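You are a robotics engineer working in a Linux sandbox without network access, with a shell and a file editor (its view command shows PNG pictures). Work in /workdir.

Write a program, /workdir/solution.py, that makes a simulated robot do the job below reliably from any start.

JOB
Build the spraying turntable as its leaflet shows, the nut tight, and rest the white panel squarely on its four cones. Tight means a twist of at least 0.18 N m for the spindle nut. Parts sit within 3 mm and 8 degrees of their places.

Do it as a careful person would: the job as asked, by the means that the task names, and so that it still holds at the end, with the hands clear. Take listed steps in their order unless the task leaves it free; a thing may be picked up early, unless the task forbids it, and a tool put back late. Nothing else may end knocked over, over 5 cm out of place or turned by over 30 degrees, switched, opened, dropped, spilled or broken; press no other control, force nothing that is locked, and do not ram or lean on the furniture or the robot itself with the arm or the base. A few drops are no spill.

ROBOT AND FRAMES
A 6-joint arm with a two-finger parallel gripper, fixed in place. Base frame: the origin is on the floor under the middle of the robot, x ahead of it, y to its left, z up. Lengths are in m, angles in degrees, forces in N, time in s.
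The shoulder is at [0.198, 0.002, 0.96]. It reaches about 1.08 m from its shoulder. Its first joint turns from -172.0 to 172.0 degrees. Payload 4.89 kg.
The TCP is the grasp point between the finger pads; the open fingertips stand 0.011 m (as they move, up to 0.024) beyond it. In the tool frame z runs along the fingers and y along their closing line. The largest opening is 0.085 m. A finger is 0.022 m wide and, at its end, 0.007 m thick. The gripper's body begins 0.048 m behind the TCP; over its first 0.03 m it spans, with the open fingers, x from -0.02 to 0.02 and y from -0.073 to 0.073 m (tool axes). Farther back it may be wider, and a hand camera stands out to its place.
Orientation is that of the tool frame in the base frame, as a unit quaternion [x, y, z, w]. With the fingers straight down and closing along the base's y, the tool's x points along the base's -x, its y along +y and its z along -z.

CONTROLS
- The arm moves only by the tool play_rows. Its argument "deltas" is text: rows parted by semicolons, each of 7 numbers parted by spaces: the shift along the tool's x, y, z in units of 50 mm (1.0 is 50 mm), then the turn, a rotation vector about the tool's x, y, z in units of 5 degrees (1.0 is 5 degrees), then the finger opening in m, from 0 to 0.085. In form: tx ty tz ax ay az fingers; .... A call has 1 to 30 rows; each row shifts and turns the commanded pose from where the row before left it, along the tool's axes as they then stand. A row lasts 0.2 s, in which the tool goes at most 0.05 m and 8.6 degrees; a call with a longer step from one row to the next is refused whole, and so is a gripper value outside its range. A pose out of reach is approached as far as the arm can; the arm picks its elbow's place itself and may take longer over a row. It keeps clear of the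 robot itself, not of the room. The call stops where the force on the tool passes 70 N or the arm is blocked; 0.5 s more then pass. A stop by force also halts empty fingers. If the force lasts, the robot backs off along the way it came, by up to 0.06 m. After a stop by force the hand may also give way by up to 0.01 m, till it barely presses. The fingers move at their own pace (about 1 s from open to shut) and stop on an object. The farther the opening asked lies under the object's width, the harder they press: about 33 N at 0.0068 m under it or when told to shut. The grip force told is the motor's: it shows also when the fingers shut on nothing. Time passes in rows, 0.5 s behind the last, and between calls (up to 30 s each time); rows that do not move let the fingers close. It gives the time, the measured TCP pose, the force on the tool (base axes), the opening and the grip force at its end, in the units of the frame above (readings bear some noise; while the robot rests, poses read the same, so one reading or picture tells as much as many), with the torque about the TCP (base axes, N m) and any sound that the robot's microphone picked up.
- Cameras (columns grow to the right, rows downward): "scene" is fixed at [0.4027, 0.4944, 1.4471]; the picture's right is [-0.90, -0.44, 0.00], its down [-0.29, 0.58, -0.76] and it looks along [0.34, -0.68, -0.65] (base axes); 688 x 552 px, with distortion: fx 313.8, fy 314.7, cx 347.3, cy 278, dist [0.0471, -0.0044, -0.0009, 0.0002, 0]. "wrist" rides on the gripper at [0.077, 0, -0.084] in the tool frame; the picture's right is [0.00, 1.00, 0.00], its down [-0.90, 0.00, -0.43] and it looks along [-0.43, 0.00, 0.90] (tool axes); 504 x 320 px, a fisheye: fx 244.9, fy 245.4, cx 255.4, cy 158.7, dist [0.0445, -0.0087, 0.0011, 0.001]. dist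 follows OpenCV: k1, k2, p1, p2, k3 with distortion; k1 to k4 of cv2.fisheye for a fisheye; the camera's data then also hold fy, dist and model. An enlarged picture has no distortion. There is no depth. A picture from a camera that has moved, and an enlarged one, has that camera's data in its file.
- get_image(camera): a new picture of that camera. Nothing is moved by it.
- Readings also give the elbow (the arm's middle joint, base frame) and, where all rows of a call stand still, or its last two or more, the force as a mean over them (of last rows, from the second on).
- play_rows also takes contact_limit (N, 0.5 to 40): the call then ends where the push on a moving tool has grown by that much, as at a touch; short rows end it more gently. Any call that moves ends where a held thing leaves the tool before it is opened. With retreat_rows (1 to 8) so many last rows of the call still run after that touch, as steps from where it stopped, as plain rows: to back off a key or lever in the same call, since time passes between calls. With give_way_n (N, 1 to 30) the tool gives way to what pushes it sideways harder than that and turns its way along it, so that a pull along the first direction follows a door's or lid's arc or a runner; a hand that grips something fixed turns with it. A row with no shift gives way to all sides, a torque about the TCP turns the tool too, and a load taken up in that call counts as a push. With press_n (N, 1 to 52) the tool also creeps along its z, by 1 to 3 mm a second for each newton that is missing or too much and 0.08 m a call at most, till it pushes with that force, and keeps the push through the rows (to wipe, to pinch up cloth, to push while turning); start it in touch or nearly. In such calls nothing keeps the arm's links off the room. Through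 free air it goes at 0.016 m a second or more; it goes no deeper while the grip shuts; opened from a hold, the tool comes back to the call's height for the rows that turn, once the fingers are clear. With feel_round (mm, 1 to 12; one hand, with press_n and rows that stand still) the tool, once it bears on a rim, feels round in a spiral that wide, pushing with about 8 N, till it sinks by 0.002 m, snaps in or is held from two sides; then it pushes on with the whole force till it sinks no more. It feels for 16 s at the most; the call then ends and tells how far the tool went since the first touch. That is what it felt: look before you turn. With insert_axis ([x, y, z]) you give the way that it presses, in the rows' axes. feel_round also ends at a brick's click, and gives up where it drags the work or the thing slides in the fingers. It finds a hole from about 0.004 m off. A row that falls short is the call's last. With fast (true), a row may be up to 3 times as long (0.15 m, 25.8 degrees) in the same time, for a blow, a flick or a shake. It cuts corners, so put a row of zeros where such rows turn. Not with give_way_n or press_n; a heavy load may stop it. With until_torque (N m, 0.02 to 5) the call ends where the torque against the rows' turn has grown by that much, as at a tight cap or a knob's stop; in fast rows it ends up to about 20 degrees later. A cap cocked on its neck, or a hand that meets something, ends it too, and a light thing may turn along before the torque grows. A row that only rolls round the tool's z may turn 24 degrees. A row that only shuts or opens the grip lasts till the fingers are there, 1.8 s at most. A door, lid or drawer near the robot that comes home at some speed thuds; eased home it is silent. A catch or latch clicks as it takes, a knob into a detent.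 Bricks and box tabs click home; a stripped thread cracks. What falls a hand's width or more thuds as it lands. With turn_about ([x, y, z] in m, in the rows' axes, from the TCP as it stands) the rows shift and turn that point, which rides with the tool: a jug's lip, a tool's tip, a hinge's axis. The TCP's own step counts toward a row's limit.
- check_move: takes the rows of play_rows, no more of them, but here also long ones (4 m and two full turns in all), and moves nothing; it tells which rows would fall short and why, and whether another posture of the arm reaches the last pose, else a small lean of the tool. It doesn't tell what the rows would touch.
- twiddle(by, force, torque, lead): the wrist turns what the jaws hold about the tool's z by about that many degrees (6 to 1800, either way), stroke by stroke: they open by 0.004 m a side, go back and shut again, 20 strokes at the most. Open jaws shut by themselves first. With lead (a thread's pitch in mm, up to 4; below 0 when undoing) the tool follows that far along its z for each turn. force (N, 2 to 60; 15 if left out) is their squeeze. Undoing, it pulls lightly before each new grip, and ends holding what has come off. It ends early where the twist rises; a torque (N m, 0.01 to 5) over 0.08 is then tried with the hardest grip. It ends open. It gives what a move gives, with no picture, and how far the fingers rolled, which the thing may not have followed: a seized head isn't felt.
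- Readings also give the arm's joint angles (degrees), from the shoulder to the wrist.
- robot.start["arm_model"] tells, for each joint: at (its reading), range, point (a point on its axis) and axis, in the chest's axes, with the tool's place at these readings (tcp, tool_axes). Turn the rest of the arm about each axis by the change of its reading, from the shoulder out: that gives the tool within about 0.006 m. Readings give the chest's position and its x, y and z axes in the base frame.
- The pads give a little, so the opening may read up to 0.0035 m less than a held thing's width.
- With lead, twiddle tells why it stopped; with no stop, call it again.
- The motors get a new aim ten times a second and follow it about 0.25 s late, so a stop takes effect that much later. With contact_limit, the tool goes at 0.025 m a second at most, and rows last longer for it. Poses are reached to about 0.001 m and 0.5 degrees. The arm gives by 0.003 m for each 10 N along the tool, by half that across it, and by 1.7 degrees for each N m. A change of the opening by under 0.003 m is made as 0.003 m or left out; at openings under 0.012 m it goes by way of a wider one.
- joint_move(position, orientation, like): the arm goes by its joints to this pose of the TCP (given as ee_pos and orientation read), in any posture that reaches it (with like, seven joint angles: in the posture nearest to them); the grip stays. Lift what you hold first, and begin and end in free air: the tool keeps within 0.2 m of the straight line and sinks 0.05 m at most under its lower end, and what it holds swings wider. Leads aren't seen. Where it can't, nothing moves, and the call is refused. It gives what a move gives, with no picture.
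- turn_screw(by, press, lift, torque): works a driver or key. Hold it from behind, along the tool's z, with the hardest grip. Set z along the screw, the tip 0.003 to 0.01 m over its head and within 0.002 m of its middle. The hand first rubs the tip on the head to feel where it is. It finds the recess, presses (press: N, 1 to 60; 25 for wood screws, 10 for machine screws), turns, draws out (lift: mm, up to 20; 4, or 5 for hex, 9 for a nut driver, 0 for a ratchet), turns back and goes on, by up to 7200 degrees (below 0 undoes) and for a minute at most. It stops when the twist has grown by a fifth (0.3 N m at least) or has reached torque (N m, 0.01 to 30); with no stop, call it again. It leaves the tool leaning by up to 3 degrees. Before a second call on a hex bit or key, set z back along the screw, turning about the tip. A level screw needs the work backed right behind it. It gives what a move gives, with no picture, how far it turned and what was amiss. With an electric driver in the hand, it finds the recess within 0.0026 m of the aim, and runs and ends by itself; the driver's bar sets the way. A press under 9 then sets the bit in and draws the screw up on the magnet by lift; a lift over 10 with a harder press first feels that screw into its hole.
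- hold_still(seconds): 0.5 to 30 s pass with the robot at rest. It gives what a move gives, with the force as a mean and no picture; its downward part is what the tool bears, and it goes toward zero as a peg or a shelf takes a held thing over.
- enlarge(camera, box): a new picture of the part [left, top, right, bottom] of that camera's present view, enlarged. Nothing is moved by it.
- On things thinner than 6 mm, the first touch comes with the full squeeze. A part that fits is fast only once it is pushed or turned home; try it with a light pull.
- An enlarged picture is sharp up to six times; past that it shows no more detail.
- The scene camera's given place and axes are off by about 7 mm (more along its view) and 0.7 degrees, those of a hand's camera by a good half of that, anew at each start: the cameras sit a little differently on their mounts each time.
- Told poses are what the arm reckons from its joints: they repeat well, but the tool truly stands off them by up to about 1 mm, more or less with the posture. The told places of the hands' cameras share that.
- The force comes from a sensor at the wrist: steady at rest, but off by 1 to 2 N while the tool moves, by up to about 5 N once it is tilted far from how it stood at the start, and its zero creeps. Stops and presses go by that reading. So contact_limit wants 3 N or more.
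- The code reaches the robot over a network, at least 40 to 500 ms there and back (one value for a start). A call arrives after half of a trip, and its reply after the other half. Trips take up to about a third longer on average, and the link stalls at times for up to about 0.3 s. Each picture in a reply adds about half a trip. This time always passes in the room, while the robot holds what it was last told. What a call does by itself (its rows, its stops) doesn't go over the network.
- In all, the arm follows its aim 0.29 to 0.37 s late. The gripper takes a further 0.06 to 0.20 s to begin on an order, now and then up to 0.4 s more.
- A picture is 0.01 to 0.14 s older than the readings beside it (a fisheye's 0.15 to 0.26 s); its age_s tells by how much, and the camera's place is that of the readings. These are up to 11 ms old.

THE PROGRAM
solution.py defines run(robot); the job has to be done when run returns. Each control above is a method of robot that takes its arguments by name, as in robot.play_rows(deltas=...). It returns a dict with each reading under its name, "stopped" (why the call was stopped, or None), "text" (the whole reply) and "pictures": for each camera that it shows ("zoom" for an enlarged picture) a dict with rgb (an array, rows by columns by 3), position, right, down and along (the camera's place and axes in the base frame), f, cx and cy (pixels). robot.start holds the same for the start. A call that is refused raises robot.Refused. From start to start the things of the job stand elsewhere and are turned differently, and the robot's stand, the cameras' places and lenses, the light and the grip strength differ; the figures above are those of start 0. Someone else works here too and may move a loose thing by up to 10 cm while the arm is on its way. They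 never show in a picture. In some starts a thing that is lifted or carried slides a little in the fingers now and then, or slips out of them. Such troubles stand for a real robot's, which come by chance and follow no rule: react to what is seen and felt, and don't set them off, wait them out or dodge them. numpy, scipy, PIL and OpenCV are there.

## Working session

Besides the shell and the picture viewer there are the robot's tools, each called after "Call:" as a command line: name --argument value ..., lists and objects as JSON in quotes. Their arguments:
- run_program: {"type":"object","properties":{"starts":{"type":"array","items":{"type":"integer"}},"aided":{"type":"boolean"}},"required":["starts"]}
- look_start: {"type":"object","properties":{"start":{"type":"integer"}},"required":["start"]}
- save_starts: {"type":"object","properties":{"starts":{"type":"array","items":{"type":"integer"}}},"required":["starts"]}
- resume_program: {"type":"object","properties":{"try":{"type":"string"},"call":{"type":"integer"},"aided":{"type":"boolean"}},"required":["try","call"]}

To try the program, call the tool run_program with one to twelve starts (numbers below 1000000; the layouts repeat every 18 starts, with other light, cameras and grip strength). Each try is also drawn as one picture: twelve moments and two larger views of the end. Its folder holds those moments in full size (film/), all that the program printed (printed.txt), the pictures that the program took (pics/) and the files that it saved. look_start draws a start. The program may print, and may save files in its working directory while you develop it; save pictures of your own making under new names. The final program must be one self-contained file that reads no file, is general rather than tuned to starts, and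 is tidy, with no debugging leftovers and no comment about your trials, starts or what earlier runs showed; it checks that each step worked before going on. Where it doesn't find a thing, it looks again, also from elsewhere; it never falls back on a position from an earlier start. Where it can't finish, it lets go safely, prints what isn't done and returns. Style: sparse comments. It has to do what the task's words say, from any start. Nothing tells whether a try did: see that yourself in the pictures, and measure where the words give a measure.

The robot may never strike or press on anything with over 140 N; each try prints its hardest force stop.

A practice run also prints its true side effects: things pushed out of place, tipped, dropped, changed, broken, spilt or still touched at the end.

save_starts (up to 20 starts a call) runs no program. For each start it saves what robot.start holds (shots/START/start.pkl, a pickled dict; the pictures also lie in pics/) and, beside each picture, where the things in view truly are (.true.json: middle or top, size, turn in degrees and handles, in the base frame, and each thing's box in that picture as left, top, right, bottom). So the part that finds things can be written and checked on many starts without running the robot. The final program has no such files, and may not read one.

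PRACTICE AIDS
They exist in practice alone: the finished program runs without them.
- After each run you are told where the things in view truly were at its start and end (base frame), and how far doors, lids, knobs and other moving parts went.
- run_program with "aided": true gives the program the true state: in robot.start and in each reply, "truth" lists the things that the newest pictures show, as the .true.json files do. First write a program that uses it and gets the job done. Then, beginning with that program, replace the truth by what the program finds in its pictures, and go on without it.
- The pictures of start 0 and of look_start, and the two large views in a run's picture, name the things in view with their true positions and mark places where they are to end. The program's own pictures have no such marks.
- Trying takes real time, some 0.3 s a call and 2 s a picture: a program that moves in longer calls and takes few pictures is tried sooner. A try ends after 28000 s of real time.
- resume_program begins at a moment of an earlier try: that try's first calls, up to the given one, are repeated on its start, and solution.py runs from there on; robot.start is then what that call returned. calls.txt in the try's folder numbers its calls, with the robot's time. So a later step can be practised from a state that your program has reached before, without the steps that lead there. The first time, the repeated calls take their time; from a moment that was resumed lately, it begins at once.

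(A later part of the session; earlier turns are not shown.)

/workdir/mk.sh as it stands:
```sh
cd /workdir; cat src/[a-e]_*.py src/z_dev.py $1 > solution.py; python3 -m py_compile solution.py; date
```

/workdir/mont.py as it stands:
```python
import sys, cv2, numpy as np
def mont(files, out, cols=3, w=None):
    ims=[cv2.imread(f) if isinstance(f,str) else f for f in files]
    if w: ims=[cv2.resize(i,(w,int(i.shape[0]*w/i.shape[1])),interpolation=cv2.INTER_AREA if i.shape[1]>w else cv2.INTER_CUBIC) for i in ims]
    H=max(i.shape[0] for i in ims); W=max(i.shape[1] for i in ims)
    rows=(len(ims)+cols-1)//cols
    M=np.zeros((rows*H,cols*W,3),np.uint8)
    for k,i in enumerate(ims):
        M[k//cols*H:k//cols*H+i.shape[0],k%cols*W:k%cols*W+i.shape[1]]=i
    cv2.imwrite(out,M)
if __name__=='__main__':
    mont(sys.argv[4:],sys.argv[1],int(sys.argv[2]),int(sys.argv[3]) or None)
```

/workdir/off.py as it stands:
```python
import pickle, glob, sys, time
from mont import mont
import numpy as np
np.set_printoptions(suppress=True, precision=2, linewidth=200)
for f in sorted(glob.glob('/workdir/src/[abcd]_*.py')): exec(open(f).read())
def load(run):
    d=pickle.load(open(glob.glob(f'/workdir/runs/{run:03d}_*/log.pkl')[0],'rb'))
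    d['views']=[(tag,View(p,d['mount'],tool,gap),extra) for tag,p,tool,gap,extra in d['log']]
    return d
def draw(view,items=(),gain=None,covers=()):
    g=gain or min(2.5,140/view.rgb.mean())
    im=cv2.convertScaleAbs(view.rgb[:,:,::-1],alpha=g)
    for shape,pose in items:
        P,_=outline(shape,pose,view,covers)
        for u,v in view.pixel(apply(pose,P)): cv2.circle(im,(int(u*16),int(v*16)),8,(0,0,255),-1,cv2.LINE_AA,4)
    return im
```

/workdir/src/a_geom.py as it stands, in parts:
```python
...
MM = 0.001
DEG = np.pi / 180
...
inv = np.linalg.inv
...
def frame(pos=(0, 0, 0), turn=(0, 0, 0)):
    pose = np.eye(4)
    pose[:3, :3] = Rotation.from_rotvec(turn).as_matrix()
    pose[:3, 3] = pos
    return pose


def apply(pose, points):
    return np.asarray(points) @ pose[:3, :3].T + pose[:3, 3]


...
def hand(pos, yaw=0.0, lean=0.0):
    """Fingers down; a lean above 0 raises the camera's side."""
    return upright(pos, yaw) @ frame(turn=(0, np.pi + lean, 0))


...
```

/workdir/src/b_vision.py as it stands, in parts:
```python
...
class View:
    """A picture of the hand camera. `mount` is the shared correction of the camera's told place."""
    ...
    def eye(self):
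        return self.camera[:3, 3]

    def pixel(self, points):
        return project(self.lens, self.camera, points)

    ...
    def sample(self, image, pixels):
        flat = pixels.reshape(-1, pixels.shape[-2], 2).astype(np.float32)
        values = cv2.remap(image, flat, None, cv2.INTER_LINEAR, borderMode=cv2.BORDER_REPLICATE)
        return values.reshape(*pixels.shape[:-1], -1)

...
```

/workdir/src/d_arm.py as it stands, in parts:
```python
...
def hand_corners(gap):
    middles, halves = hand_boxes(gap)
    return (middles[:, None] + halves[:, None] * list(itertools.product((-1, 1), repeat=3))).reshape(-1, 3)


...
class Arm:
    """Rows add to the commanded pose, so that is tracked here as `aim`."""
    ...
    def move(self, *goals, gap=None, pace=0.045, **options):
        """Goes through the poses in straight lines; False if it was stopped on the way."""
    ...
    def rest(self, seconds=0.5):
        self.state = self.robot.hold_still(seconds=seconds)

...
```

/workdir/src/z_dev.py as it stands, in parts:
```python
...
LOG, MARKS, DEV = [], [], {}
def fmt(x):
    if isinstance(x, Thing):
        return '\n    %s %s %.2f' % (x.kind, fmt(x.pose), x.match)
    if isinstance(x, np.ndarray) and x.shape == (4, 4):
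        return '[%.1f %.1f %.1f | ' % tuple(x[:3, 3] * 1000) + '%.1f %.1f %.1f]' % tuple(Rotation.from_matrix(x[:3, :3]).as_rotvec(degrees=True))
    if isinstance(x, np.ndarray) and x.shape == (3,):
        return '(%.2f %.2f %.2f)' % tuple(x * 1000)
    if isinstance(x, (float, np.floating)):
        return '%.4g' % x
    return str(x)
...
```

```bash
cd /workdir && grep -v "^ *$" runs/007*/printed.txt | sed 's/^ \{20,\}//' | cut -c1-260 | tail -n +150 | grep -v "None" | head -90
```

```text
 305.4 gripped 0.036 24.3 [-0.2, -1.9, 4.1] [664.0 -16.9 781.7 | -0.5 -179.5 -0.2] (0.27 -0.58 -0.68) 
 305.4 hold [0.3 0.4 -0.0 | 0.0 -0.3 0.0] [0.0 0.5 32.6 | 122.0 132.0 0.6] 0.849 0.036 #35 v73
 311.2 hold [-0.0 0.1 -0.6 | -0.0 0.3 -0.0] [0.2 0.9 32.6 | 121.9 131.8 0.9] 0.8449 0.036 #36 v74
 313.1 near 4.474 (0.32 0.39 49.22) [0.2, 0.1, -1.9] 
 315.5 down (-0.48 -0.21 27.32) [-0.4, 0.1, -2.6] [-0.04, -0.07, -0.01] ["stopped in row 3: the force on the tool changed by as much as was asked; the commanded pose now lies on the row's line, as far along as the tool got"] 
 318.0 pressed (0.09 -0.96 0.50) [0.2, 1.5, 17.8] [-0.19, -0.01, -0.01] [] 
 323.0 placed platter (0.26 -1.05 0.36) 0.8 #37 v75
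 328.3 measure collar [482.7 -125.4 748.8 | 0.0 0.0 0.0] 0.9296 (0.05 -1.23 0.02) #38 v76
 331.8 measure collar [482.3 -125.3 748.8 | 0.0 0.0 0.0] 0.9307 (-0.39 0.11 -0.03) #39 v77
 335.8 pick stopped clock: 335.8
ee_pos: [0.481, -0.1246, 0.7719]
orientation: [0.0, 1.0, 0.003, -0.006]
force: [0.1, 1.0, 1.7]
ft_torque: [0.0, 0.0, 0.0]
finger_gap: 0.0423
grip_force: 0.0
joint angles: [-34.2, 19.0, 0.0, 133.1, 151.3, 90.0, -34.3]
elbow: [0.1781, -0.0719, 1.362]
joints allow a turn about the tool's z of: [210.0, -140.0]
chest position: [0.0002, 0.0001, 0.96]
chest axes: [[1.0, 0.0, 0.0], [0.0, 1.0, 0.0], [0.0, 0.0, 1.0]]
stopped in row 3: the force on the tool changed by as much as was asked; the commanded pose now lies on the row's line, as far along as the tool got 
 357.6 survey 
    panel [705.2 -476.4 750.4 | 0.0 0.0 92.8] 0.89 
    cone [437.4 -521.2 748.7 | 0.0 0.0 0.0] 0.89 
    collar [482.9 -124.5 748.8 | 0.0 0.0 0.0] 0.87 
    cone [549.6 -565.3 748.5 | 0.0 0.0 0.0] 0.83 
    nut [465.9 108.1 749.0 | 0.0 0.0 0.0] 0.77 
    cone [497.4 -461.3 748.7 | 0.0 0.0 0.0] 0.75 
    cone [496.6 -202.9 748.5 | 0.0 0.0 0.0] 0.72 
    caster [773.8 -392.3 739.7 | 0.0 0.0 0.0] 0.47 
 368.0 measure collar [482.3 -125.4 748.7 | 0.0 0.0 0.0] 0.9266 (-0.56 -0.97 -0.10) #40 v93
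 371.4 measure collar [482.5 -125.3 748.7 | 0.0 0.0 0.0] 0.9368 (0.20 0.14 -0.00) #41 v94
 376.9 gripped 0.0268 19.3 [0.1, -2.1, 4.9] [480.4 -125.9 773.3 | -0.0 -179.5 -0.5] (-2.10 -0.59 -0.55) 
 376.9 hold [0.3 0.2 0.0 | -0.0 0.0 -0.0] [-2.3 0.4 24.5 | 0.0 179.5 0.5] 0.8846 0.0268 #42 v95
 382.3 hold [-0.5 0.0 0.4 | -0.0 -0.4 -0.0] [-2.0 0.7 24.6 | 0.0 179.6 0.5] 0.9086 0.0268 #43 v96
 384.2 near -0.001004 (-1.09 -0.35 22.22) [2.1, -0.7, 0.0] 
 386.3 down (-0.44 0.45 8.21) [0.9, -0.2, 0.6] [0.01, 0.07, -0.01] ["stopped in row 2: the force on the tool changed by as much as was asked; the commanded pose now lies on the row's line, as far along as the tool got"] 
 388.7 pressed (0.11 -0.40 -1.78) [-0.1, 0.4, 16.0] [-0.07, -0.15, -0.01] [] 
 393.1 placed collar (-0.22 0.18 0.00) 0.8628 #44 v97
 399.4 measure nut [465.5 107.9 748.9 | 0.0 0.0 0.0] 0.8559 (-0.38 -0.19 -0.03) #45 v98
 402.6 measure nut [465.2 107.7 748.9 | 0.0 0.0 0.0] 0.85 (-0.29 -0.20 -0.08) #46 v99
 408.2 gripped 0.0276 18.9 [-0.8, 0.5, 3.0] [463.4 108.6 773.3 | -0.2 -179.7 -0.5] (-1.83 0.94 -3.02) 
 408.2 hold [0.4 1.5 0.1 | 0.0 0.1 -0.0] [-2.0 -1.1 24.4 | 0.2 179.7 0.5] 0.8952 0.0276 #47 v100
 415.0 hold [-0.4 0.4 0.2 | 0.0 -0.3 0.0] [-1.5 0.4 24.5 | 0.2 179.7 0.5] 0.9186 0.0276 #48 v101
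 416.9 near -0.1153 (-0.51 -0.30 11.09) [0.8, -2.4, -0.3] 
 418.5 down (-0.16 -0.65 7.40) [0.9, -2.5, -0.7] [-0.22, -0.07, -0.02] ["stopped in row 2: the force on the tool changed by as much as was asked; the commanded pose now lies on the row's line, as far along as the tool got"] 
 485.2 twiddle (-0.73 -1.00 4.52) clock: 485.2
ee_pos: [0.6127, -0.2475, 0.8537]
orientation: [0.996, -0.088, -0.007, -0.005]
force: [0.1, 0.5, -0.6]
mean force: [0.15, 0.31, -0.53]
ft_torque: [-0.06, -0.02, 0.0]
finger_gap: 0.042
grip_force: 0.0
joint angles: [-37.0, 26.2, 0.0, 102.3, 127.5, 89.9, 153.2]
elbow: [0.2139, -0.107, 1.341]
chest position: [0.0002, 0.0001, 0.96]
chest axes: [[1.0, 0.0, 0.0], [0.0, 1.0, 0.0], [0.0, 0.0, 1.0]]
fingers rolled: 1090.0
strokes: 7 
 548.2 twiddle (-0.52 -0.94 0.80) clock: 548.2
ee_pos: [0.6126, -0.2475, 0.85]
orientation: [0.996, -0.086, -0.001, -0.007]
force: [0.6, 0.4, -0.1]
mean force: [0.43, 0.29, -0.31]
ft_torque: [-0.06, 0.07, -0.01]
finger_gap: 0.042
grip_force: 0.0
joint angles: [-37.2, 26.4, 0.0, 102.9, 128.7, 89.4, 152.7]
elbow: [0.215, -0.1077, 1.3409]
chest position: [0.0002, 0.0001, 0.96]
chest axes: [[1.0, 0.0, 0.0], [0.0, 1.0, 0.0], [0.0, 0.0, 1.0]]
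fingers rolled: 900.0
strokes: 6 
 582.8 twiddle (2.51 -1.15 0.81) clock: 582.8
ee_pos: [0.6124, -0.2474, 0.85]
orientation: [0.246, 0.969, 0.007, 0.001]
force: [0.0, 0.1, -0.3]
mean force: [0.11, 0.03, -0.43]
ft_torque: [-0.02, -0.02, -0.02]
finger_gap: 0.042
grip_force: 0.1
joint angles: [-37.3, 26.2, 0.0, 103.3, 129.2, 89.2, -8.8]
elbow: [0.2139, -0.108, 1.3411]
chest position: [0.0002, 0.0001, 0.96]
chest axes: [[1.0, 0.0, 0.0], [0.0, 1.0, 0.0], [0.0, 0.0, 1.0]]
fingers rolled: 187.0
strokes: 4
stopped: the twist at the wrist rose to the torque asked for 
```

```bash
cd /workdir && grep -v "^ *$" runs/007*/printed.txt | sed 's/^ \{20,\}//' | cut -c1-260 | tail -n 40; sed -n 1,400p runs/007*/calls.txt | cut -c1-150 | sed -n '20,75p'
```

```text
    None [751.2 -673.6 748.7 | 0.0 0.0 0.0] 0.45 
    None [752.1 -601.1 748.7 | 0.0 0.0 0.0] 0.45 
    None [741.6 -428.9 748.7 | 0.0 0.0 0.0] 0.45 
    None [762.9 -466.8 748.7 | 0.0 0.0 0.0] 0.45 
    None [389.9 -400.7 739.7 | 0.0 0.0 0.0] 0.45 
    None [390.6 -365.1 739.7 | 0.0 0.0 0.0] 0.45 
    None [391.9 -334.8 739.7 | 0.0 0.0 0.0] 0.45 
    None [393.9 -278.5 739.7 | 0.0 0.0 0.0] 0.45 
    None [716.7 -320.2 748.7 | 0.0 0.0 0.0] 0.45 
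    None [741.1 -356.7 748.7 | 0.0 0.0 0.0] 0.45 
    None [753.4 -313.8 748.7 | 0.0 0.0 0.0] 0.45 
    None [716.4 -175.1 748.7 | 0.0 0.0 0.0] 0.45 
    None [742.8 -139.5 748.7 | 0.0 0.0 0.0] 0.45 
    None [759.5 -181.0 748.7 | 0.0 0.0 0.0] 0.45 
    None [394.6 -90.9 739.7 | 0.0 0.0 0.0] 0.45 
    None [380.6 62.3 739.7 | 0.0 0.0 0.0] 0.45 
    None [442.5 172.4 748.7 | 0.0 0.0 0.0] 0.45 
    None [717.7 -34.3 748.7 | 0.0 0.0 0.0] 0.45 
    None [738.8 -68.3 748.7 | 0.0 0.0 0.0] 0.45 
    None [756.5 -22.0 748.7 | 0.0 0.0 0.0] 0.45 
    None [717.9 114.4 748.7 | 0.0 0.0 0.0] 0.45 
    None [743.1 148.8 748.7 | 0.0 0.0 0.0] 0.45 
    None [756.9 102.9 748.7 | 0.0 0.0 0.0] 0.45 
Traceback (most recent call last):
  File "solution.py", line 961, in run
    _run(robot)
    ~~~~^^^^^^^
  File "solution.py", line 914, in run
    Job(robot).build()
    ~~~~~~~~~~~~~~~~^^
  File "solution.py", line 906, in build
    self.pick(thing)
    ~~~~~~~~~^^^^^^^
  File "solution.py", line 812, in pick
    self.travel(self.best_grasp(thing), gap=(spec.width + 14) * MM)
                ~~~~~~~~~~~~~~~^^^^^^^
  File "solution.py", line 795, in best_grasp
    raise Trouble(f'the {thing.kind} cannot be reached')
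<run_path>.Trouble: the cone cannot be reached
cpu 46 built 10
20 33.6 s play_rows
21 34.8 s hold_still
22 35.0 s enlarge
23 39.1 s play_rows
24 40.3 s hold_still
25 40.5 s enlarge
26 43.6 s play_rows
27 44.8 s hold_still
28 45.0 s get_image
29 46.5 s enlarge
30 47.0 s enlarge
31 47.6 s enlarge
32 48.3 s enlarge
33 51.4 s play_rows
34 52.6 s hold_still
35 52.8 s get_image
36 54.0 s enlarge
37 54.7 s enlarge
38 55.2 s enlarge
39 55.7 s enlarge
40 58.9 s play_rows
41 60.1 s hold_still
42 60.3 s get_image
43 61.9 s enlarge
44 62.6 s enlarge
45 63.5 s enlarge
46 64.2 s enlarge
47 68.3 s play_rows
48 69.5 s hold_still
49 69.7 s enlarge
50 71.1 s play_rows
51 72.6 s play_rows
52 73.8 s hold_still
53 74.0 s enlarge
54 77.0 s play_rows
55 79.0 s play_rows
56 79.2 s enlarge
57 81.0 s play_rows
58 83.9 s play_rows
59 85.1 s hold_still
60 85.3 s enlarge
61 87.0 s play_rows
62 88.9 s play_rows
63 91.3 s play_rows
64 93.6 s play_rows
65 94.7 s play_rows
66 95.8 s hold_still
67 96.1 s enlarge
68 98.1 s play_rows
69 100.3 s play_rows
70 101.5 s hold_still
71 101.7 s enlarge
72 103.7 s play_rows
73 104.9 s hold_still
74 105.1 s enlarge
75 108.1 s play_rows
```

```bash
cd /workdir && grep -v "^ *$" runs/007*/printed.txt | sed 's/^ \{20,\}//' | cut -c1-200 | grep -v None | sed -n 1,70p
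```

```text
  12.2 base view [612.2 -247.5 749.4 | -0.1 -0.2 0.3] 0.8527 
  15.7 base view [612.5 -247.5 749.2 | 0.0 -0.3 0.4] 0.8928 
  21.9 base view [612.9 -245.9 749.2 | 0.2 -0.2 0.3] 0.8439 
  28.4 base view [611.9 -247.6 749.7 | -0.3 -0.3 0.2] 0.8565 
  34.8 base view [610.4 -247.2 749.1 | -0.1 0.0 0.3] 0.8513 
  40.3 base view [612.6 -247.5 749.6 | -0.1 -0.3 0.3] 0.8437 
  40.3 BASE [611.5 -246.3 748.7 | 0.0 0.0 0.0] [0.9 -0.0 0.5 | 0.2 0.0 0.4] 0.3375 
  60.1 survey 
    panel [705.3 -476.1 750.3 | 0.0 0.0 93.0] 0.96 
    platter [663.2 -16.3 748.5 | 0.0 0.0 -0.7] 0.60 
    cone [549.5 -565.2 748.4 | 0.0 0.0 0.0] 0.89 
    cone [437.4 -521.0 748.7 | 0.0 0.0 0.0] 0.87 
    caster [582.4 -489.0 748.6 | 0.0 0.0 0.0] 0.85 
    bush [472.7 -336.8 748.9 | 0.0 0.0 0.0] 0.85 
    collar [482.8 -124.6 748.8 | 0.0 0.0 0.0] 0.85 
    caster [608.3 -576.9 748.7 | 0.0 0.0 0.0] 0.85 
    caster [560.4 -395.1 748.8 | 0.0 0.0 0.0] 0.85 
    caster [456.4 -577.9 748.5 | 0.0 0.0 0.0] 0.82 
    caster [490.6 -260.8 748.7 | 0.0 0.0 0.0] 0.81 
    cone [496.7 -202.8 748.6 | 0.0 0.0 0.0] 0.78 
    nut [465.9 107.9 748.8 | 0.0 0.0 0.0] 0.78 
    cone [497.4 -461.0 748.7 | 0.0 0.0 0.0] 0.77 
  69.5 measure caster [490.3 -261.6 748.6 | 0.0 0.0 0.0] 0.8896 (-0.32 -0.79 -0.13) #1 v24
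  73.8 measure caster [490.3 -261.6 748.4 | 0.0 0.0 0.0] 0.8713 (0.00 0.03 -0.20) #2 v25
  79.0 gripped 0.022 24.6 [0.0, 0.1, 0.2] [489.0 -261.9 781.7 | 46.0 -173.8 0.2] (-1.32 -0.29 0.54) 
  79.0 hold [-0.0 1.2 0.0 | -0.0 0.0 0.0] [-1.4 -0.4 33.3 | -46.0 173.8 -0.2] 0.816 0.022 #3 v26
  85.1 hold [0.3 -0.2 0.7 | -0.0 -0.2 -0.0] [-1.4 0.8 33.3 | -46.0 173.8 -0.2] 0.8156 0.022 #4 v27
  87.0 near -0.3433 (-0.44 -0.71 9.57) [-0.1, 0.1, -0.2] 
  88.9 down (-0.24 -0.11 -0.13) [0.9, 0.1, 0.9] [-0.03, 0.03, 0.0] ["stopped in row 2: the force on the tool changed by as much as was asked; the commanded pose now lies on the row's line, as far alon
  91.3 pressed (0.46 -0.48 -0.52) [-2.3, 1.7, 17.0] [0.08, 0.07, 0.0] [] 
  95.8 placed caster (0.15 -0.60 -0.54) 0.8384 #5 v28
 101.5 measure caster [560.3 -395.4 748.7 | 0.0 0.0 0.0] 0.8294 (-0.03 -0.31 -0.11) #6 v29
 104.9 measure caster [560.2 -395.5 748.5 | 0.0 0.0 0.0] 0.8529 (-0.11 -0.09 -0.16) #7 v30
 110.4 gripped 0.022 24.5 [0.1, 0.2, 0.0] [558.9 -395.0 773.8 | -0.5 -179.7 -0.0] (-1.32 0.48 -7.47) 
 110.4 hold [0.3 1.1 0.0 | 0.0 0.0 -0.0] [-1.5 -0.5 25.3 | 0.5 179.7 0.0] 0.814 0.022 #8 v31
 116.6 hold [-0.6 -0.1 0.1 | -0.1 -0.0 -0.0] [-1.1 0.7 25.3 | 0.5 179.7 -0.0] 0.7832 0.0216 #9 v32
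 118.6 near 19.66 (-0.62 -0.17 6.87) [0.2, 0.7, 0.5] 
 120.1 down (0.23 0.22 6.87) [0.3, 0.9, 0.4] [-0.14, 0.04, -0.01] ["stopped in row 2: the force on the tool changed by as much as was asked; the commanded pose now lies on the row's line, as far along
 122.5 pressed (0.35 0.24 6.67) [-3.5, 3.3, 16.3] [-0.21, 0.01, -0.03] [] 
 126.9 placed caster (0.61 -0.29 -0.27) 0.9267 #10 v33
 133.3 measure caster [582.2 -489.5 748.6 | 0.0 0.0 0.0] 0.8593 (-0.16 -0.57 -0.09) #11 v34
 136.8 measure caster [582.4 -489.5 748.5 | 0.0 0.0 0.0] 0.8665 (0.18 0.05 -0.09) #12 v35
 141.4 gripped 0.0216 20 [-0.1, -0.7, 1.2] [581.1 -490.2 773.8 | -0.2 -179.9 -0.0] (-1.30 -0.70 -7.45) 
 141.4 hold [0.1 0.1 0.0 | 0.0 0.0 0.0] [-1.4 0.7 25.3 | 0.2 179.9 0.0] 0.826 0.0216 #13 v36
 148.0 hold [-0.1 0.1 0.5 | -0.1 -0.4 -0.0] [-1.2 0.8 25.4 | 0.2 179.9 -0.0] 0.8603 0.0216 #14 v37
 150.0 near -0.1142 (-0.64 -0.18 6.53) [0.7, 0.3, 1.1] 
 151.6 down (0.16 0.32 6.53) [0.2, 0.9, 1.2] [-0.11, 0.03, 0.0] ["stopped in row 2: the force on the tool changed by as much as was asked; the commanded pose now lies on the row's line, as far along a
 154.0 pressed (0.26 0.22 6.43) [-3.8, 3.6, 17.6] [-0.1, 0.04, -0.01] [] 
 158.3 placed caster (-0.19 0.01 -0.42) 0.8683 #15 v38
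 165.1 measure caster [608.1 -577.4 748.6 | 0.0 0.0 0.0] 0.8659 (-0.28 -0.50 -0.07) #16 v39
 168.4 measure caster [608.2 -577.6 748.5 | 0.0 0.0 0.0] 0.8754 (0.13 -0.18 -0.12) #17 v40
 173.0 gripped 0.022 20.3 [0.2, -1.1, 2.3] [606.8 -578.3 774.1 | -0.2 -179.8 -0.2] (-1.39 -0.70 -7.14) 
 173.0 hold [0.0 -0.1 0.0 | 0.0 0.0 -0.0] [-1.5 0.6 25.6 | 0.2 179.8 0.2] 0.8493 0.022 #18 v41
 179.7 hold [-0.9 0.2 0.1 | 0.0 0.1 -0.0] [-1.4 0.6 25.7 | 0.2 179.8 0.2] 0.8436 0.022 #19 v42
 181.7 near -0.1144 (-0.27 -0.24 6.43) [0.1, 1.0, 0.6] 
 183.2 down (-0.27 -0.14 6.43) [0.2, 0.9, 0.9] [-0.08, 0.06, 0.01] ["stopped in row 2: the force on the tool changed by as much as was asked; the commanded pose now lies on the row's line, as far alon
 185.6 pressed (-0.17 -0.24 6.34) [-3.5, 3.9, 19.8] [-0.06, 0.07, 0.0] [] 
 190.1 placed caster (-0.11 -0.79 -0.68) 0.8552 #20 v43
 196.4 measure caster [456.6 -578.5 748.4 | 0.0 0.0 0.0] 0.8996 (0.15 -0.60 -0.01) #21 v44
 199.6 measure caster [456.2 -578.4 748.4 | 0.0 0.0 0.0] 0.8684 (-0.35 0.11 -0.06) #22 v45
 204.4 gripped 0.0216 19.8 [0.8, -0.5, 3.0] [455.5 -577.7 773.8 | -23.6 -178.2 -0.5] (-0.71 0.71 -7.37) 
 204.4 hold [0.2 1.2 0.0 | -0.0 0.0 0.0] [-1.0 -0.6 25.4 | 23.6 178.2 0.5] 0.8396 0.0216 #23 v46
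 211.3 hold [-0.0 -0.1 0.5 | -0.0 -0.5 -0.0] [-0.8 0.5 25.5 | 23.6 178.3 0.5] 0.8719 0.0216 #24 v47
 213.3 near -25.06 (0.33 -0.18 6.76) [1.1, 0.1, 0.5] 
 214.9 down (-0.37 0.22 6.66) [0.4, 0.4, 0.3] [-0.05, -0.01, 0.01] ["stopped in row 2: the force on the tool changed by as much as was asked; the commanded pose now lies on the row's line, as far alon
 217.3 pressed (-0.36 0.16 6.46) [-4.1, 3.9, 17.6] [-0.16, 0.02, -0.03] [] 
 221.2 placed caster (0.37 -0.67 -0.37) 0.9015 #25 v48
 226.5 measure bush [472.4 -337.4 748.8 | 0.0 0.0 0.0] 0.8185 (-0.33 -0.62 -0.10) #26 v49
 229.8 measure bush [472.5 -337.6 748.7 | 0.0 0.0 0.0] 0.8381 (0.13 -0.16 -0.11) #27 v50
 234.0 gripped 0.0176 17.6 [0.5, 0.7, 0.8] [472.2 -336.6 785.5 | -0.4 -179.8 -0.7] (-0.32 0.99 -7.30) 
```

```bash
cd /workdir && ls runs/007*/ | head -80 | tr '\n' ' '; ls runs/007*/film; python3 - <<'E'
import json,glob,numpy as np
for s in range(18):
    f=glob.glob(f'shots/{s}/**/*scene*.true.json',recursive=True)[0]
    d=json.load(open(f))
    if s==0: print(json.dumps(d)[:900])
E
```

```text
calls.txt film film.png log.pkl m001.jpg m002.jpg m003.jpg m004.jpg m005.jpg m006.jpg m007.jpg m008.jpg m009.jpg m010.jpg m011.jpg m012.jpg m013.jpg m014.jpg m015.jpg m016.jpg m017.jpg m018.jpg m019.jpg m020.jpg m021.jpg m022.jpg m023.jpg m024.jpg m025.jpg m026.jpg m027.jpg m028.jpg m029.jpg m030.jpg m031.jpg m032.jpg m033.jpg m034.jpg m035.jpg m036.jpg m037.jpg m038.jpg m039.jpg m040.jpg m041.jpg m042.jpg m043.jpg m044.jpg m045.jpg m046.jpg m047.jpg m048.jpg m049.jpg m050.jpg m051.jpg m052.jpg m053.jpg m054.jpg m055.jpg m056.jpg pics printed.txt solution.py 00_0s.png
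01_27s.png
02_51s.png
03_84s.png
04_108s.png
05_137s.png
06_175s.png
07_221s.png
08_277s.png
09_367s.png
10_548s.png
11_655s.png
{"time_s": 0.0, "things": [{"name": "ball caster", "centre": [0.678, -0.603, 0.761], "size": [0.022, 0.022, 0.025], "yaw": -155.0, "tilt": 0, "foot_top_z": [0.749, 0.774], "box": [406, 231, 412, 237]}, {"name": "ball caster", "centre": [0.538, -0.557, 0.761], "size": [0.022, 0.022, 0.025], "yaw": -156.0, "tilt": 0, "foot_top_z": [0.749, 0.774], "box": [437, 245, 444, 253]}, {"name": "ball caster", "centre": [0.66, -0.433, 0.761], "size": [0.022, 0.022, 0.025], "yaw": -143.0, "tilt": 0, "foot_top_z": [0.749, 0.774], "box": [396, 254, 402, 262]}, {"name": "ball caster", "centre": [0.494, -0.147, 0.761], "size": [0.022, 0.022, 0.025], "yaw": -152.0, "tilt": 0, "foot_top_z": [0.749, 0.774], "box": [416, 321, 424, 331]}, {"name": "ball caster", "centre": [0.556, -0.462, 0.761], "size": [0.022, 0.022, 0.025], "yaw": 147.0, "tilt": 0, "foot_top_z": [0.749, 0.774], "box": [426, 258, 432, 265]}, 
```

View /workdir/start0/pics/000_scene.png

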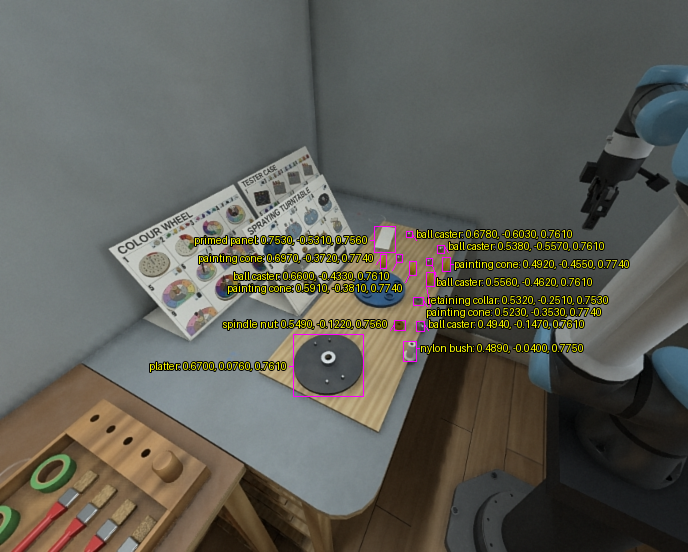

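```bash
cd /workdir && cat > x_hand.py <<'E'

def run(robot):
    arm = Arm(robot)
    out = []
    arm.move(hand([0.2, -0.405, 1.1]))
    for k, (yaw, lean, roll, gap) in enumerate(((20, 0, 38, 0.036), (110, 38, 0, 0.036), (110, 38, 0, 0.022), (-70, -38, 0, 0.07))):
        pose = hand([0.56, 0.08, 1.0], yaw * DEG, lean * DEG) @ frame(turn=(roll * DEG, 0, 0))
        arm.move(pose, gap=gap)
        arm.rest()
        full = robot.get_image(camera='scene')['pictures']['scene']
        v = View(full, np.eye(4), arm.pose, gap)
        v.lens['dist'] = None
        px = v.pixel(apply(arm.pose, hand_corners(gap)))
        box = [*(px.min(0) - 12).astype(int), *(px.max(0) + 12).astype(int)]
        z = robot.enlarge(camera='scene', box=[int(b) for b in box])['pictures']['zoom']
        out.append((z, arm.pose, arm.opening))
    pickle.dump(out, open('hand.pkl', 'wb'))
E
sh mk.sh x_hand.py
```

```text
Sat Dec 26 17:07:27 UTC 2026
```

Call:
run_program --starts '[2]'

```text
start 2: the program ran to its end; ended at 37 s after 18 calls; force stops 0; side effects: none; picture: runs/008_start2/film.png
truly, at the start (base frame, m): ball caster middle [0.491, -0.262, 0.761], turned 69.0 degrees; ball caster middle [0.609, -0.578, 0.761], turned -23.0 degrees; ball caster middle [0.457, -0.579, 0.761], turned -166.0 degrees; ball caster middle [0.583, -0.49, 0.761], turned 14.0 degrees; ball caster middle [0.561, -0.396, 0.761], turned 73.0 degrees; nylon bush middle [0.473, -0.338, 0.775], turned 150.0 degrees; platter middle [0.664, -0.017, 0.761], turned -95.0 degrees; retaining collar middle [0.483, -0.126, 0.753], turned 179.0 degrees; painting cone middle [0.497, -0.204, 0.774], turned -38.0 degrees; painting cone middle [0.498, -0.462, 0.774], turned 13.0 degrees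; painting cone middle [0.55, -0.566, 0.774], turned 143.0 degrees; painting cone middle [0.438, -0.522, 0.774], turned -41.0 degrees; primed panel middle [0.707, -0.477, 0.756], turned -87.0 degrees; spindle nut middle [0.466, 0.107, 0.756], turned 119.0 degrees
truly, at the end (base frame, m): ball caster middle [0.491, -0.262, 0.761], turned 69.0 degrees; ball caster middle [0.609, -0.578, 0.761], turned -23.0 degrees; ball caster middle [0.457, -0.579, 0.761], turned -166.0 degrees; ball caster middle [0.583, -0.49, 0.761], turned 14.0 degrees; ball caster middle [0.561, -0.396, 0.761], turned 73.0 degrees; nylon bush middle [0.473, -0.338, 0.775], turned 150.0 degrees; platter middle [0.664, -0.017, 0.761], turned -95.0 degrees; retaining collar middle [0.483, -0.126, 0.753], turned 179.0 degrees; painting cone middle [0.497, -0.204, 0.774], turned -38.0 degrees; painting cone middle [0.498, -0.462, 0.774], turned 13.0 degrees; painting cone middle [0.55, -0.566, 0.774], turned 143.0 degrees; painting cone middle [0.438, -0.522, 0.774], turned -41.0 degrees; primed panel middle [0.707, -0.477, 0.756], turned -87.0 degrees; spindle nut middle [0.466, 0.107, 0.756], turned 119.0 degrees; turntable base middle [0.612, -0.247, 0.795], turned -90.0 degrees; turntable parts board middle [0.602, -0.247, 0.744], turned -90.0 degrees
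```

```bash
cd /workdir && cat > t3.py <<'E'
from off import *
out=pickle.load(open('runs/008_start2/hand.pkl','rb'))
ims=[]
for z,pose,gap in out:
    v=View(z,np.eye(4),pose,gap)
    im=cv2.convertScaleAbs(v.rgb[:,:,::-1],alpha=2.0)
    print(im.shape, apply(inv(pose),v.eye))
    C=hand_corners(gap).reshape(-1,8,3)
    for c in C:
        p=v.pixel(apply(pose,c))
        for i in range(8):
            for b in (1,2,4):
                if not i&b: cv2.line(im,tuple(p[i].astype(int)),tuple(p[i|b].astype(int)),(0,255,255),1)
    ims.append(im)
mont(ims[:2]+ims[3:],'o.png',3,560)
E
python3 t3.py
```

```text
(548, 688, 3) [ 0.18  0.22 -0.54]
(548, 688, 3) [-0.22  0.18 -0.54]
(548, 688, 3) [-0.22  0.18 -0.54]
(548, 688, 3) [ 0.22 -0.18 -0.54]
```

View /workdir/o.png

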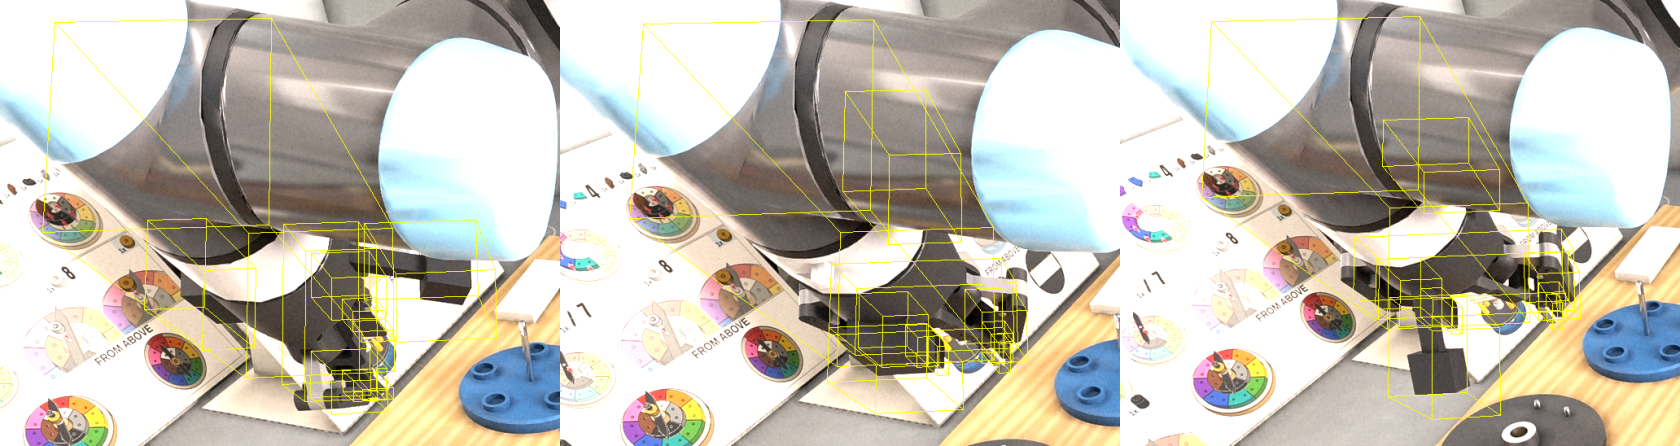

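```bash
cd /workdir && sed -i 's/((20, 0, 38, 0.036), (110, 38, 0, 0.036), (110, 38, 0, 0.022), (-70, -38, 0, 0.07))/((20, 0, -48, 0.036), (110, -48, 0, 0.036), (110, -48, 0, 0.022), (-70, 48, 0, 0.07))/; s/0.56, 0.08, 1.0\]/0.56, 0.10, 1.03]/' x_hand.py && sh mk.sh x_hand.py
```

```text
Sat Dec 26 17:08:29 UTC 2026
```

Call:
run_program --starts '[2]'

```text
start 2: the program ran to its end; ended at 38 s after 18 calls; force stops 0; side effects: none; picture: runs/009_start2/film.png
truly, at the start (base frame, m): ball caster middle [0.491, -0.262, 0.761], turned 69.0 degrees; ball caster middle [0.609, -0.578, 0.761], turned -23.0 degrees; ball caster middle [0.457, -0.579, 0.761], turned -166.0 degrees; ball caster middle [0.583, -0.49, 0.761], turned 14.0 degrees; ball caster middle [0.561, -0.396, 0.761], turned 73.0 degrees; nylon bush middle [0.473, -0.338, 0.775], turned 150.0 degrees; platter middle [0.664, -0.017, 0.761], turned -95.0 degrees; retaining collar middle [0.483, -0.126, 0.753], turned 179.0 degrees; painting cone middle [0.497, -0.204, 0.774], turned -38.0 degrees; painting cone middle [0.498, -0.462, 0.774], turned 13.0 degrees; painting cone middle [0.55, -0.566, 0.774], turned 143.0 degrees; painting cone middle [0.438, -0.522, 0.774], turned -41.0 degrees; primed panel middle [0.707, -0.477, 0.756], turned -87.0 degrees; spindle nut middle [0.466, 0.107, 0.756], turned 119.0 degrees
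truly, at the end (base frame, m): ball caster middle [0.491, -0.262, 0.761], turned 69.0 degrees; ball caster middle [0.609, -0.578, 0.761], turned -23.0 degrees; ball caster middle [0.457, -0.579, 0.761], turned -166.0 degrees; ball caster middle [0.583, -0.49, 0.761], turned 14.0 degrees; ball caster middle [0.561, -0.396, 0.761], turned 73.0 degrees; nylon bush middle [0.473, -0.338, 0.775], turned 150.0 degrees; platter middle [0.664, -0.017, 0.761], turned -95.0 degrees; retaining collar middle [0.483, -0.126, 0.753], turned 179.0 degrees; painting cone middle [0.497, -0.204, 0.774], turned -38.0 degrees; painting cone middle [0.498, -0.462, 0.774], turned 13.0 degrees; painting cone middle [0.55, -0.566, 0.774], turned 143.0 degrees; painting cone middle [0.438, -0.522, 0.774], turned -41.0 degrees; primed panel middle [0.707, -0.477, 0.756], turned -87.0 degrees; spindle nut middle [0.466, 0.107, 0.756], turned 119.0 degrees; turntable base middle [0.612, -0.247, 0.795], turned -90.0 degrees
```

```bash
cd /workdir && sed -i 's/008_/009_/' t3.py && python3 t3.py
```

```text
(548, 688, 3) [0.19 0.52 0.19]
(548, 688, 3) [-0.52  0.19  0.19]
(548, 688, 3) [-0.52  0.18  0.19]
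(548, 688, 3) [ 0.52 -0.18  0.19]
```

View /workdir/o.png

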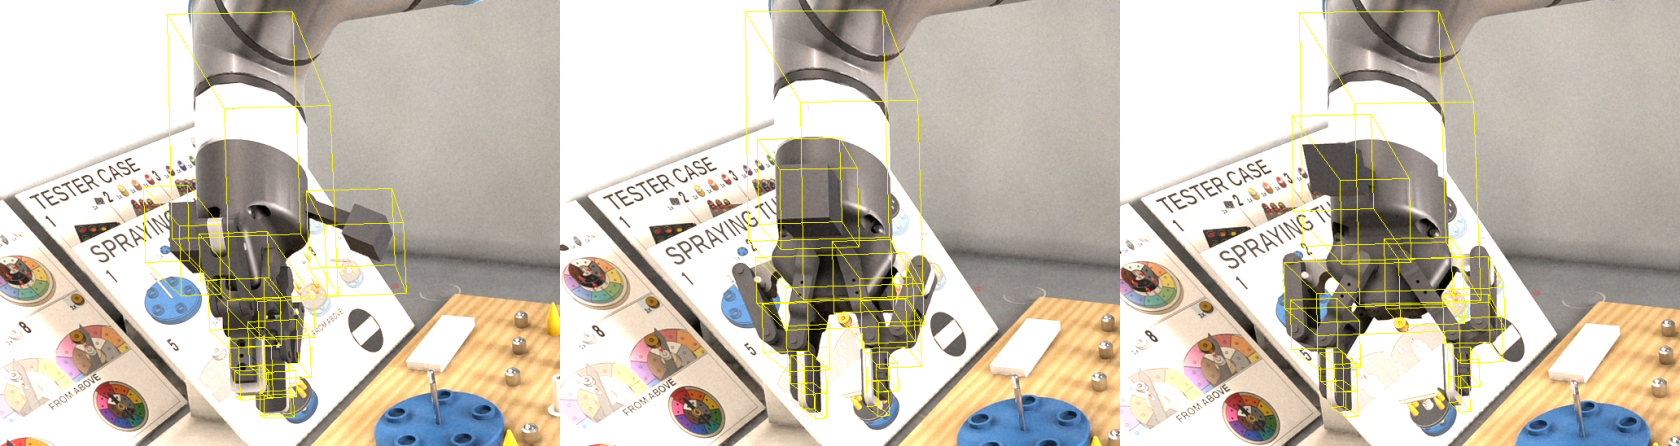

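```bash
cd /workdir && cat > t3.py <<'E'
from off import *
out=pickle.load(open('runs/009_start2/hand.pkl','rb'))
ims=[]
for k in (0,1):
    z,pose,gap=out[k]
    v=View(z,np.eye(4),pose,gap)
    # rectify onto the tool plane
    a=np.arange(-110,110,0.3)*MM; b=np.arange(-200,40,0.3)*MM
    A,B=np.meshgrid(a,b)
    P=np.stack([A,0*A,B],-1) if k==0 else np.stack([0*A,A,B],-1)
    im=v.sample(v.rgb,v.pixel(apply(pose,P)))
    im=cv2.convertScaleAbs(im[:,:,::-1],alpha=2.5)
    for x in range(-100,101,20):
        u=int((x+110)/0.3); cv2.line(im,(u,0),(u,799),(0,200,0),1); cv2.putText(im,str(x),(u+2,12),0,0.4,(0,0,255),1)
    for x in range(-180,41,20):
        u=int((x+200)/0.3); cv2.line(im,(0,u),(799,u),(0,200,0),1); cv2.putText(im,str(x),(2,u-2),0,0.4,(0,0,255),1)
    ims.append(im)
mont(ims,'o.png',2)
E
python3 t3.py
```

```text
(no output)
```

View /workdir/o.png

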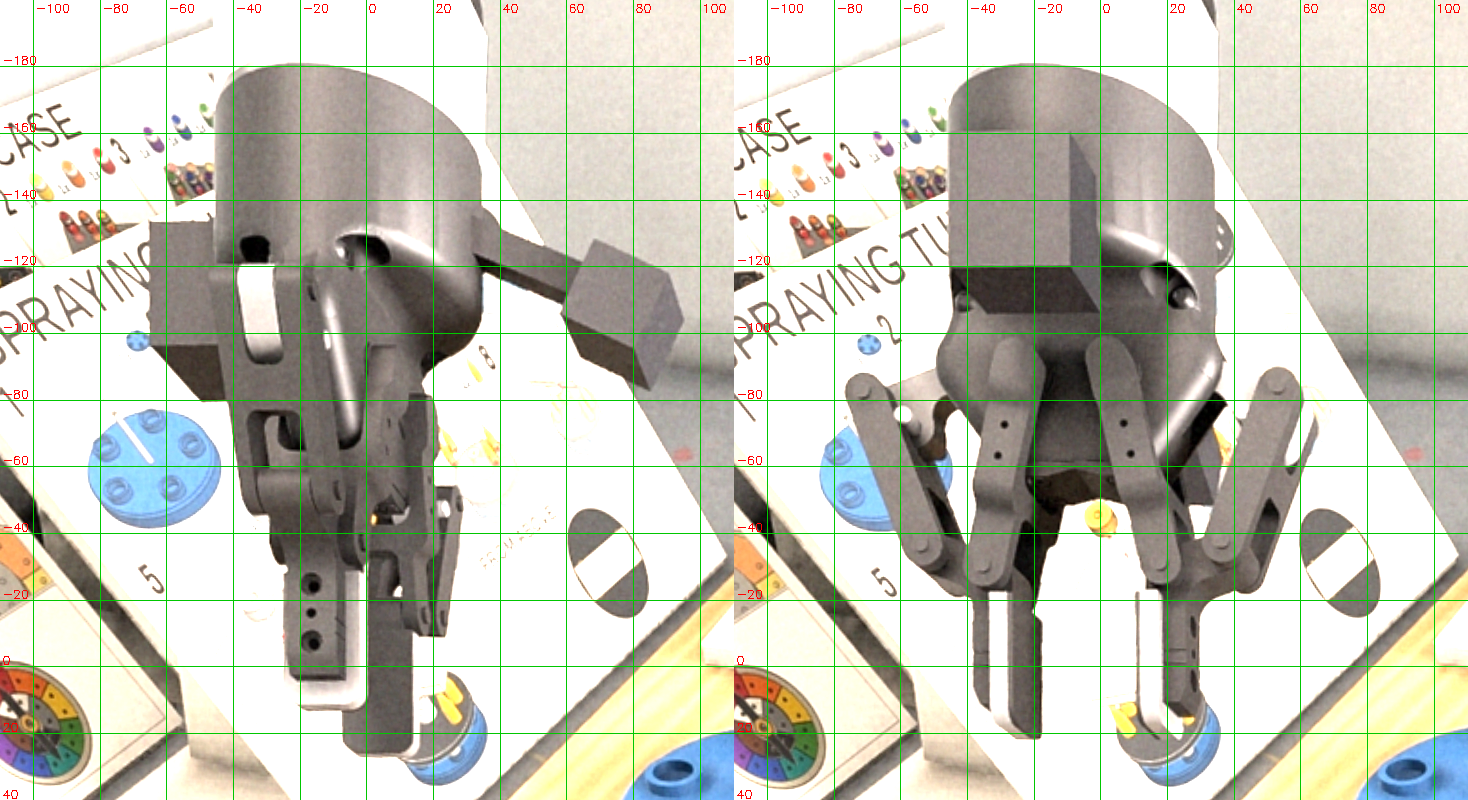

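```bash
cd /workdir && python3 - <<'E'
s=open('off.py').read()
s=s.replace("""    d['views']=[(tag,View(p,d['mount'],tool,gap),extra) for tag,p,tool,gap,extra in d['log']]
""","""    def view(i):
        _,p,tool,gap,_=d['log'][i]
        return View(dict(p,rgb=cv2.imdecode(p['jpg'],1)),d['mount'],tool,gap)
    d['view']=view
""")
s+='''
def fmt(x):
    return '[%.2f %.2f %.2f | ' % tuple(x[:3, 3] * 1000) + '%.2f %.2f %.2f]' % tuple(Rotation.from_matrix(x[:3, :3]).as_rotvec(degrees=True))
'''
open('off.py','w').write(s)
E
cat > t4.py <<'E'
from off import *
d=load(7)
print(d['log'][26][1]['position'],d['log'][26][1]['right'],d['log'][26][1].keys())
for i in (26,27,31,32,36,37,41,42,46,47,95,96,100,101):
    v=d['view'](i); print(i,fmt(inv(v.tool)@v.told),v.lens['f'],v.gap)
mont([draw(d['view'](i)) for i in (26,27,41,42,95,96,100,101)],'o.png',4,400)
E
python3 t4.py
```

```text
[ 0.42 -0.3   0.87] [-0.49  0.87 -0.  ] dict_keys(['position', 'right', 'down', 'along', 'f', 'cx', 'cy', 'age_s', 'jpg'])
26 [77.35 0.95 -84.06 | -20.11 -20.11 88.35] 1357.7 0.022
27 [77.84 0.57 -83.99 | -20.16 -19.94 88.37] 1359.6 0.022
31 [77.71 0.74 -84.14 | -20.09 -19.94 88.35] 1275.3 0.022
32 [77.58 0.80 -84.24 | -20.18 -20.05 88.48] 1263.8 0.0216
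36 [77.47 0.75 -84.15 | -20.12 -19.93 88.41] 1276.9 0.0216
37 [77.91 0.88 -84.13 | -20.16 -19.98 88.40] 1276.9 0.0216
41 [78.04 0.41 -83.79 | -20.16 -19.98 88.40] 1276.9 0.022
42 [77.44 0.58 -84.19 | -20.13 -19.95 88.39] 1276.9 0.022
46 [77.88 0.53 -84.33 | -20.06 -19.87 88.50] 1290.3 0.0216
47 [78.23 0.36 -84.17 | -20.07 -19.94 88.41] 1292.0 0.0216
95 [77.58 0.91 -84.28 | -19.97 -19.95 88.48] 1511.6 0.0268
96 [77.42 0.79 -84.02 | -20.15 -20.00 88.44] 1493.3 0.0268
100 [77.90 0.45 -83.83 | -20.11 -19.99 88.39] 1330.3 0.0276
101 [77.78 0.74 -84.08 | -20.16 -19.92 88.46] 1335.7 0.0276
```

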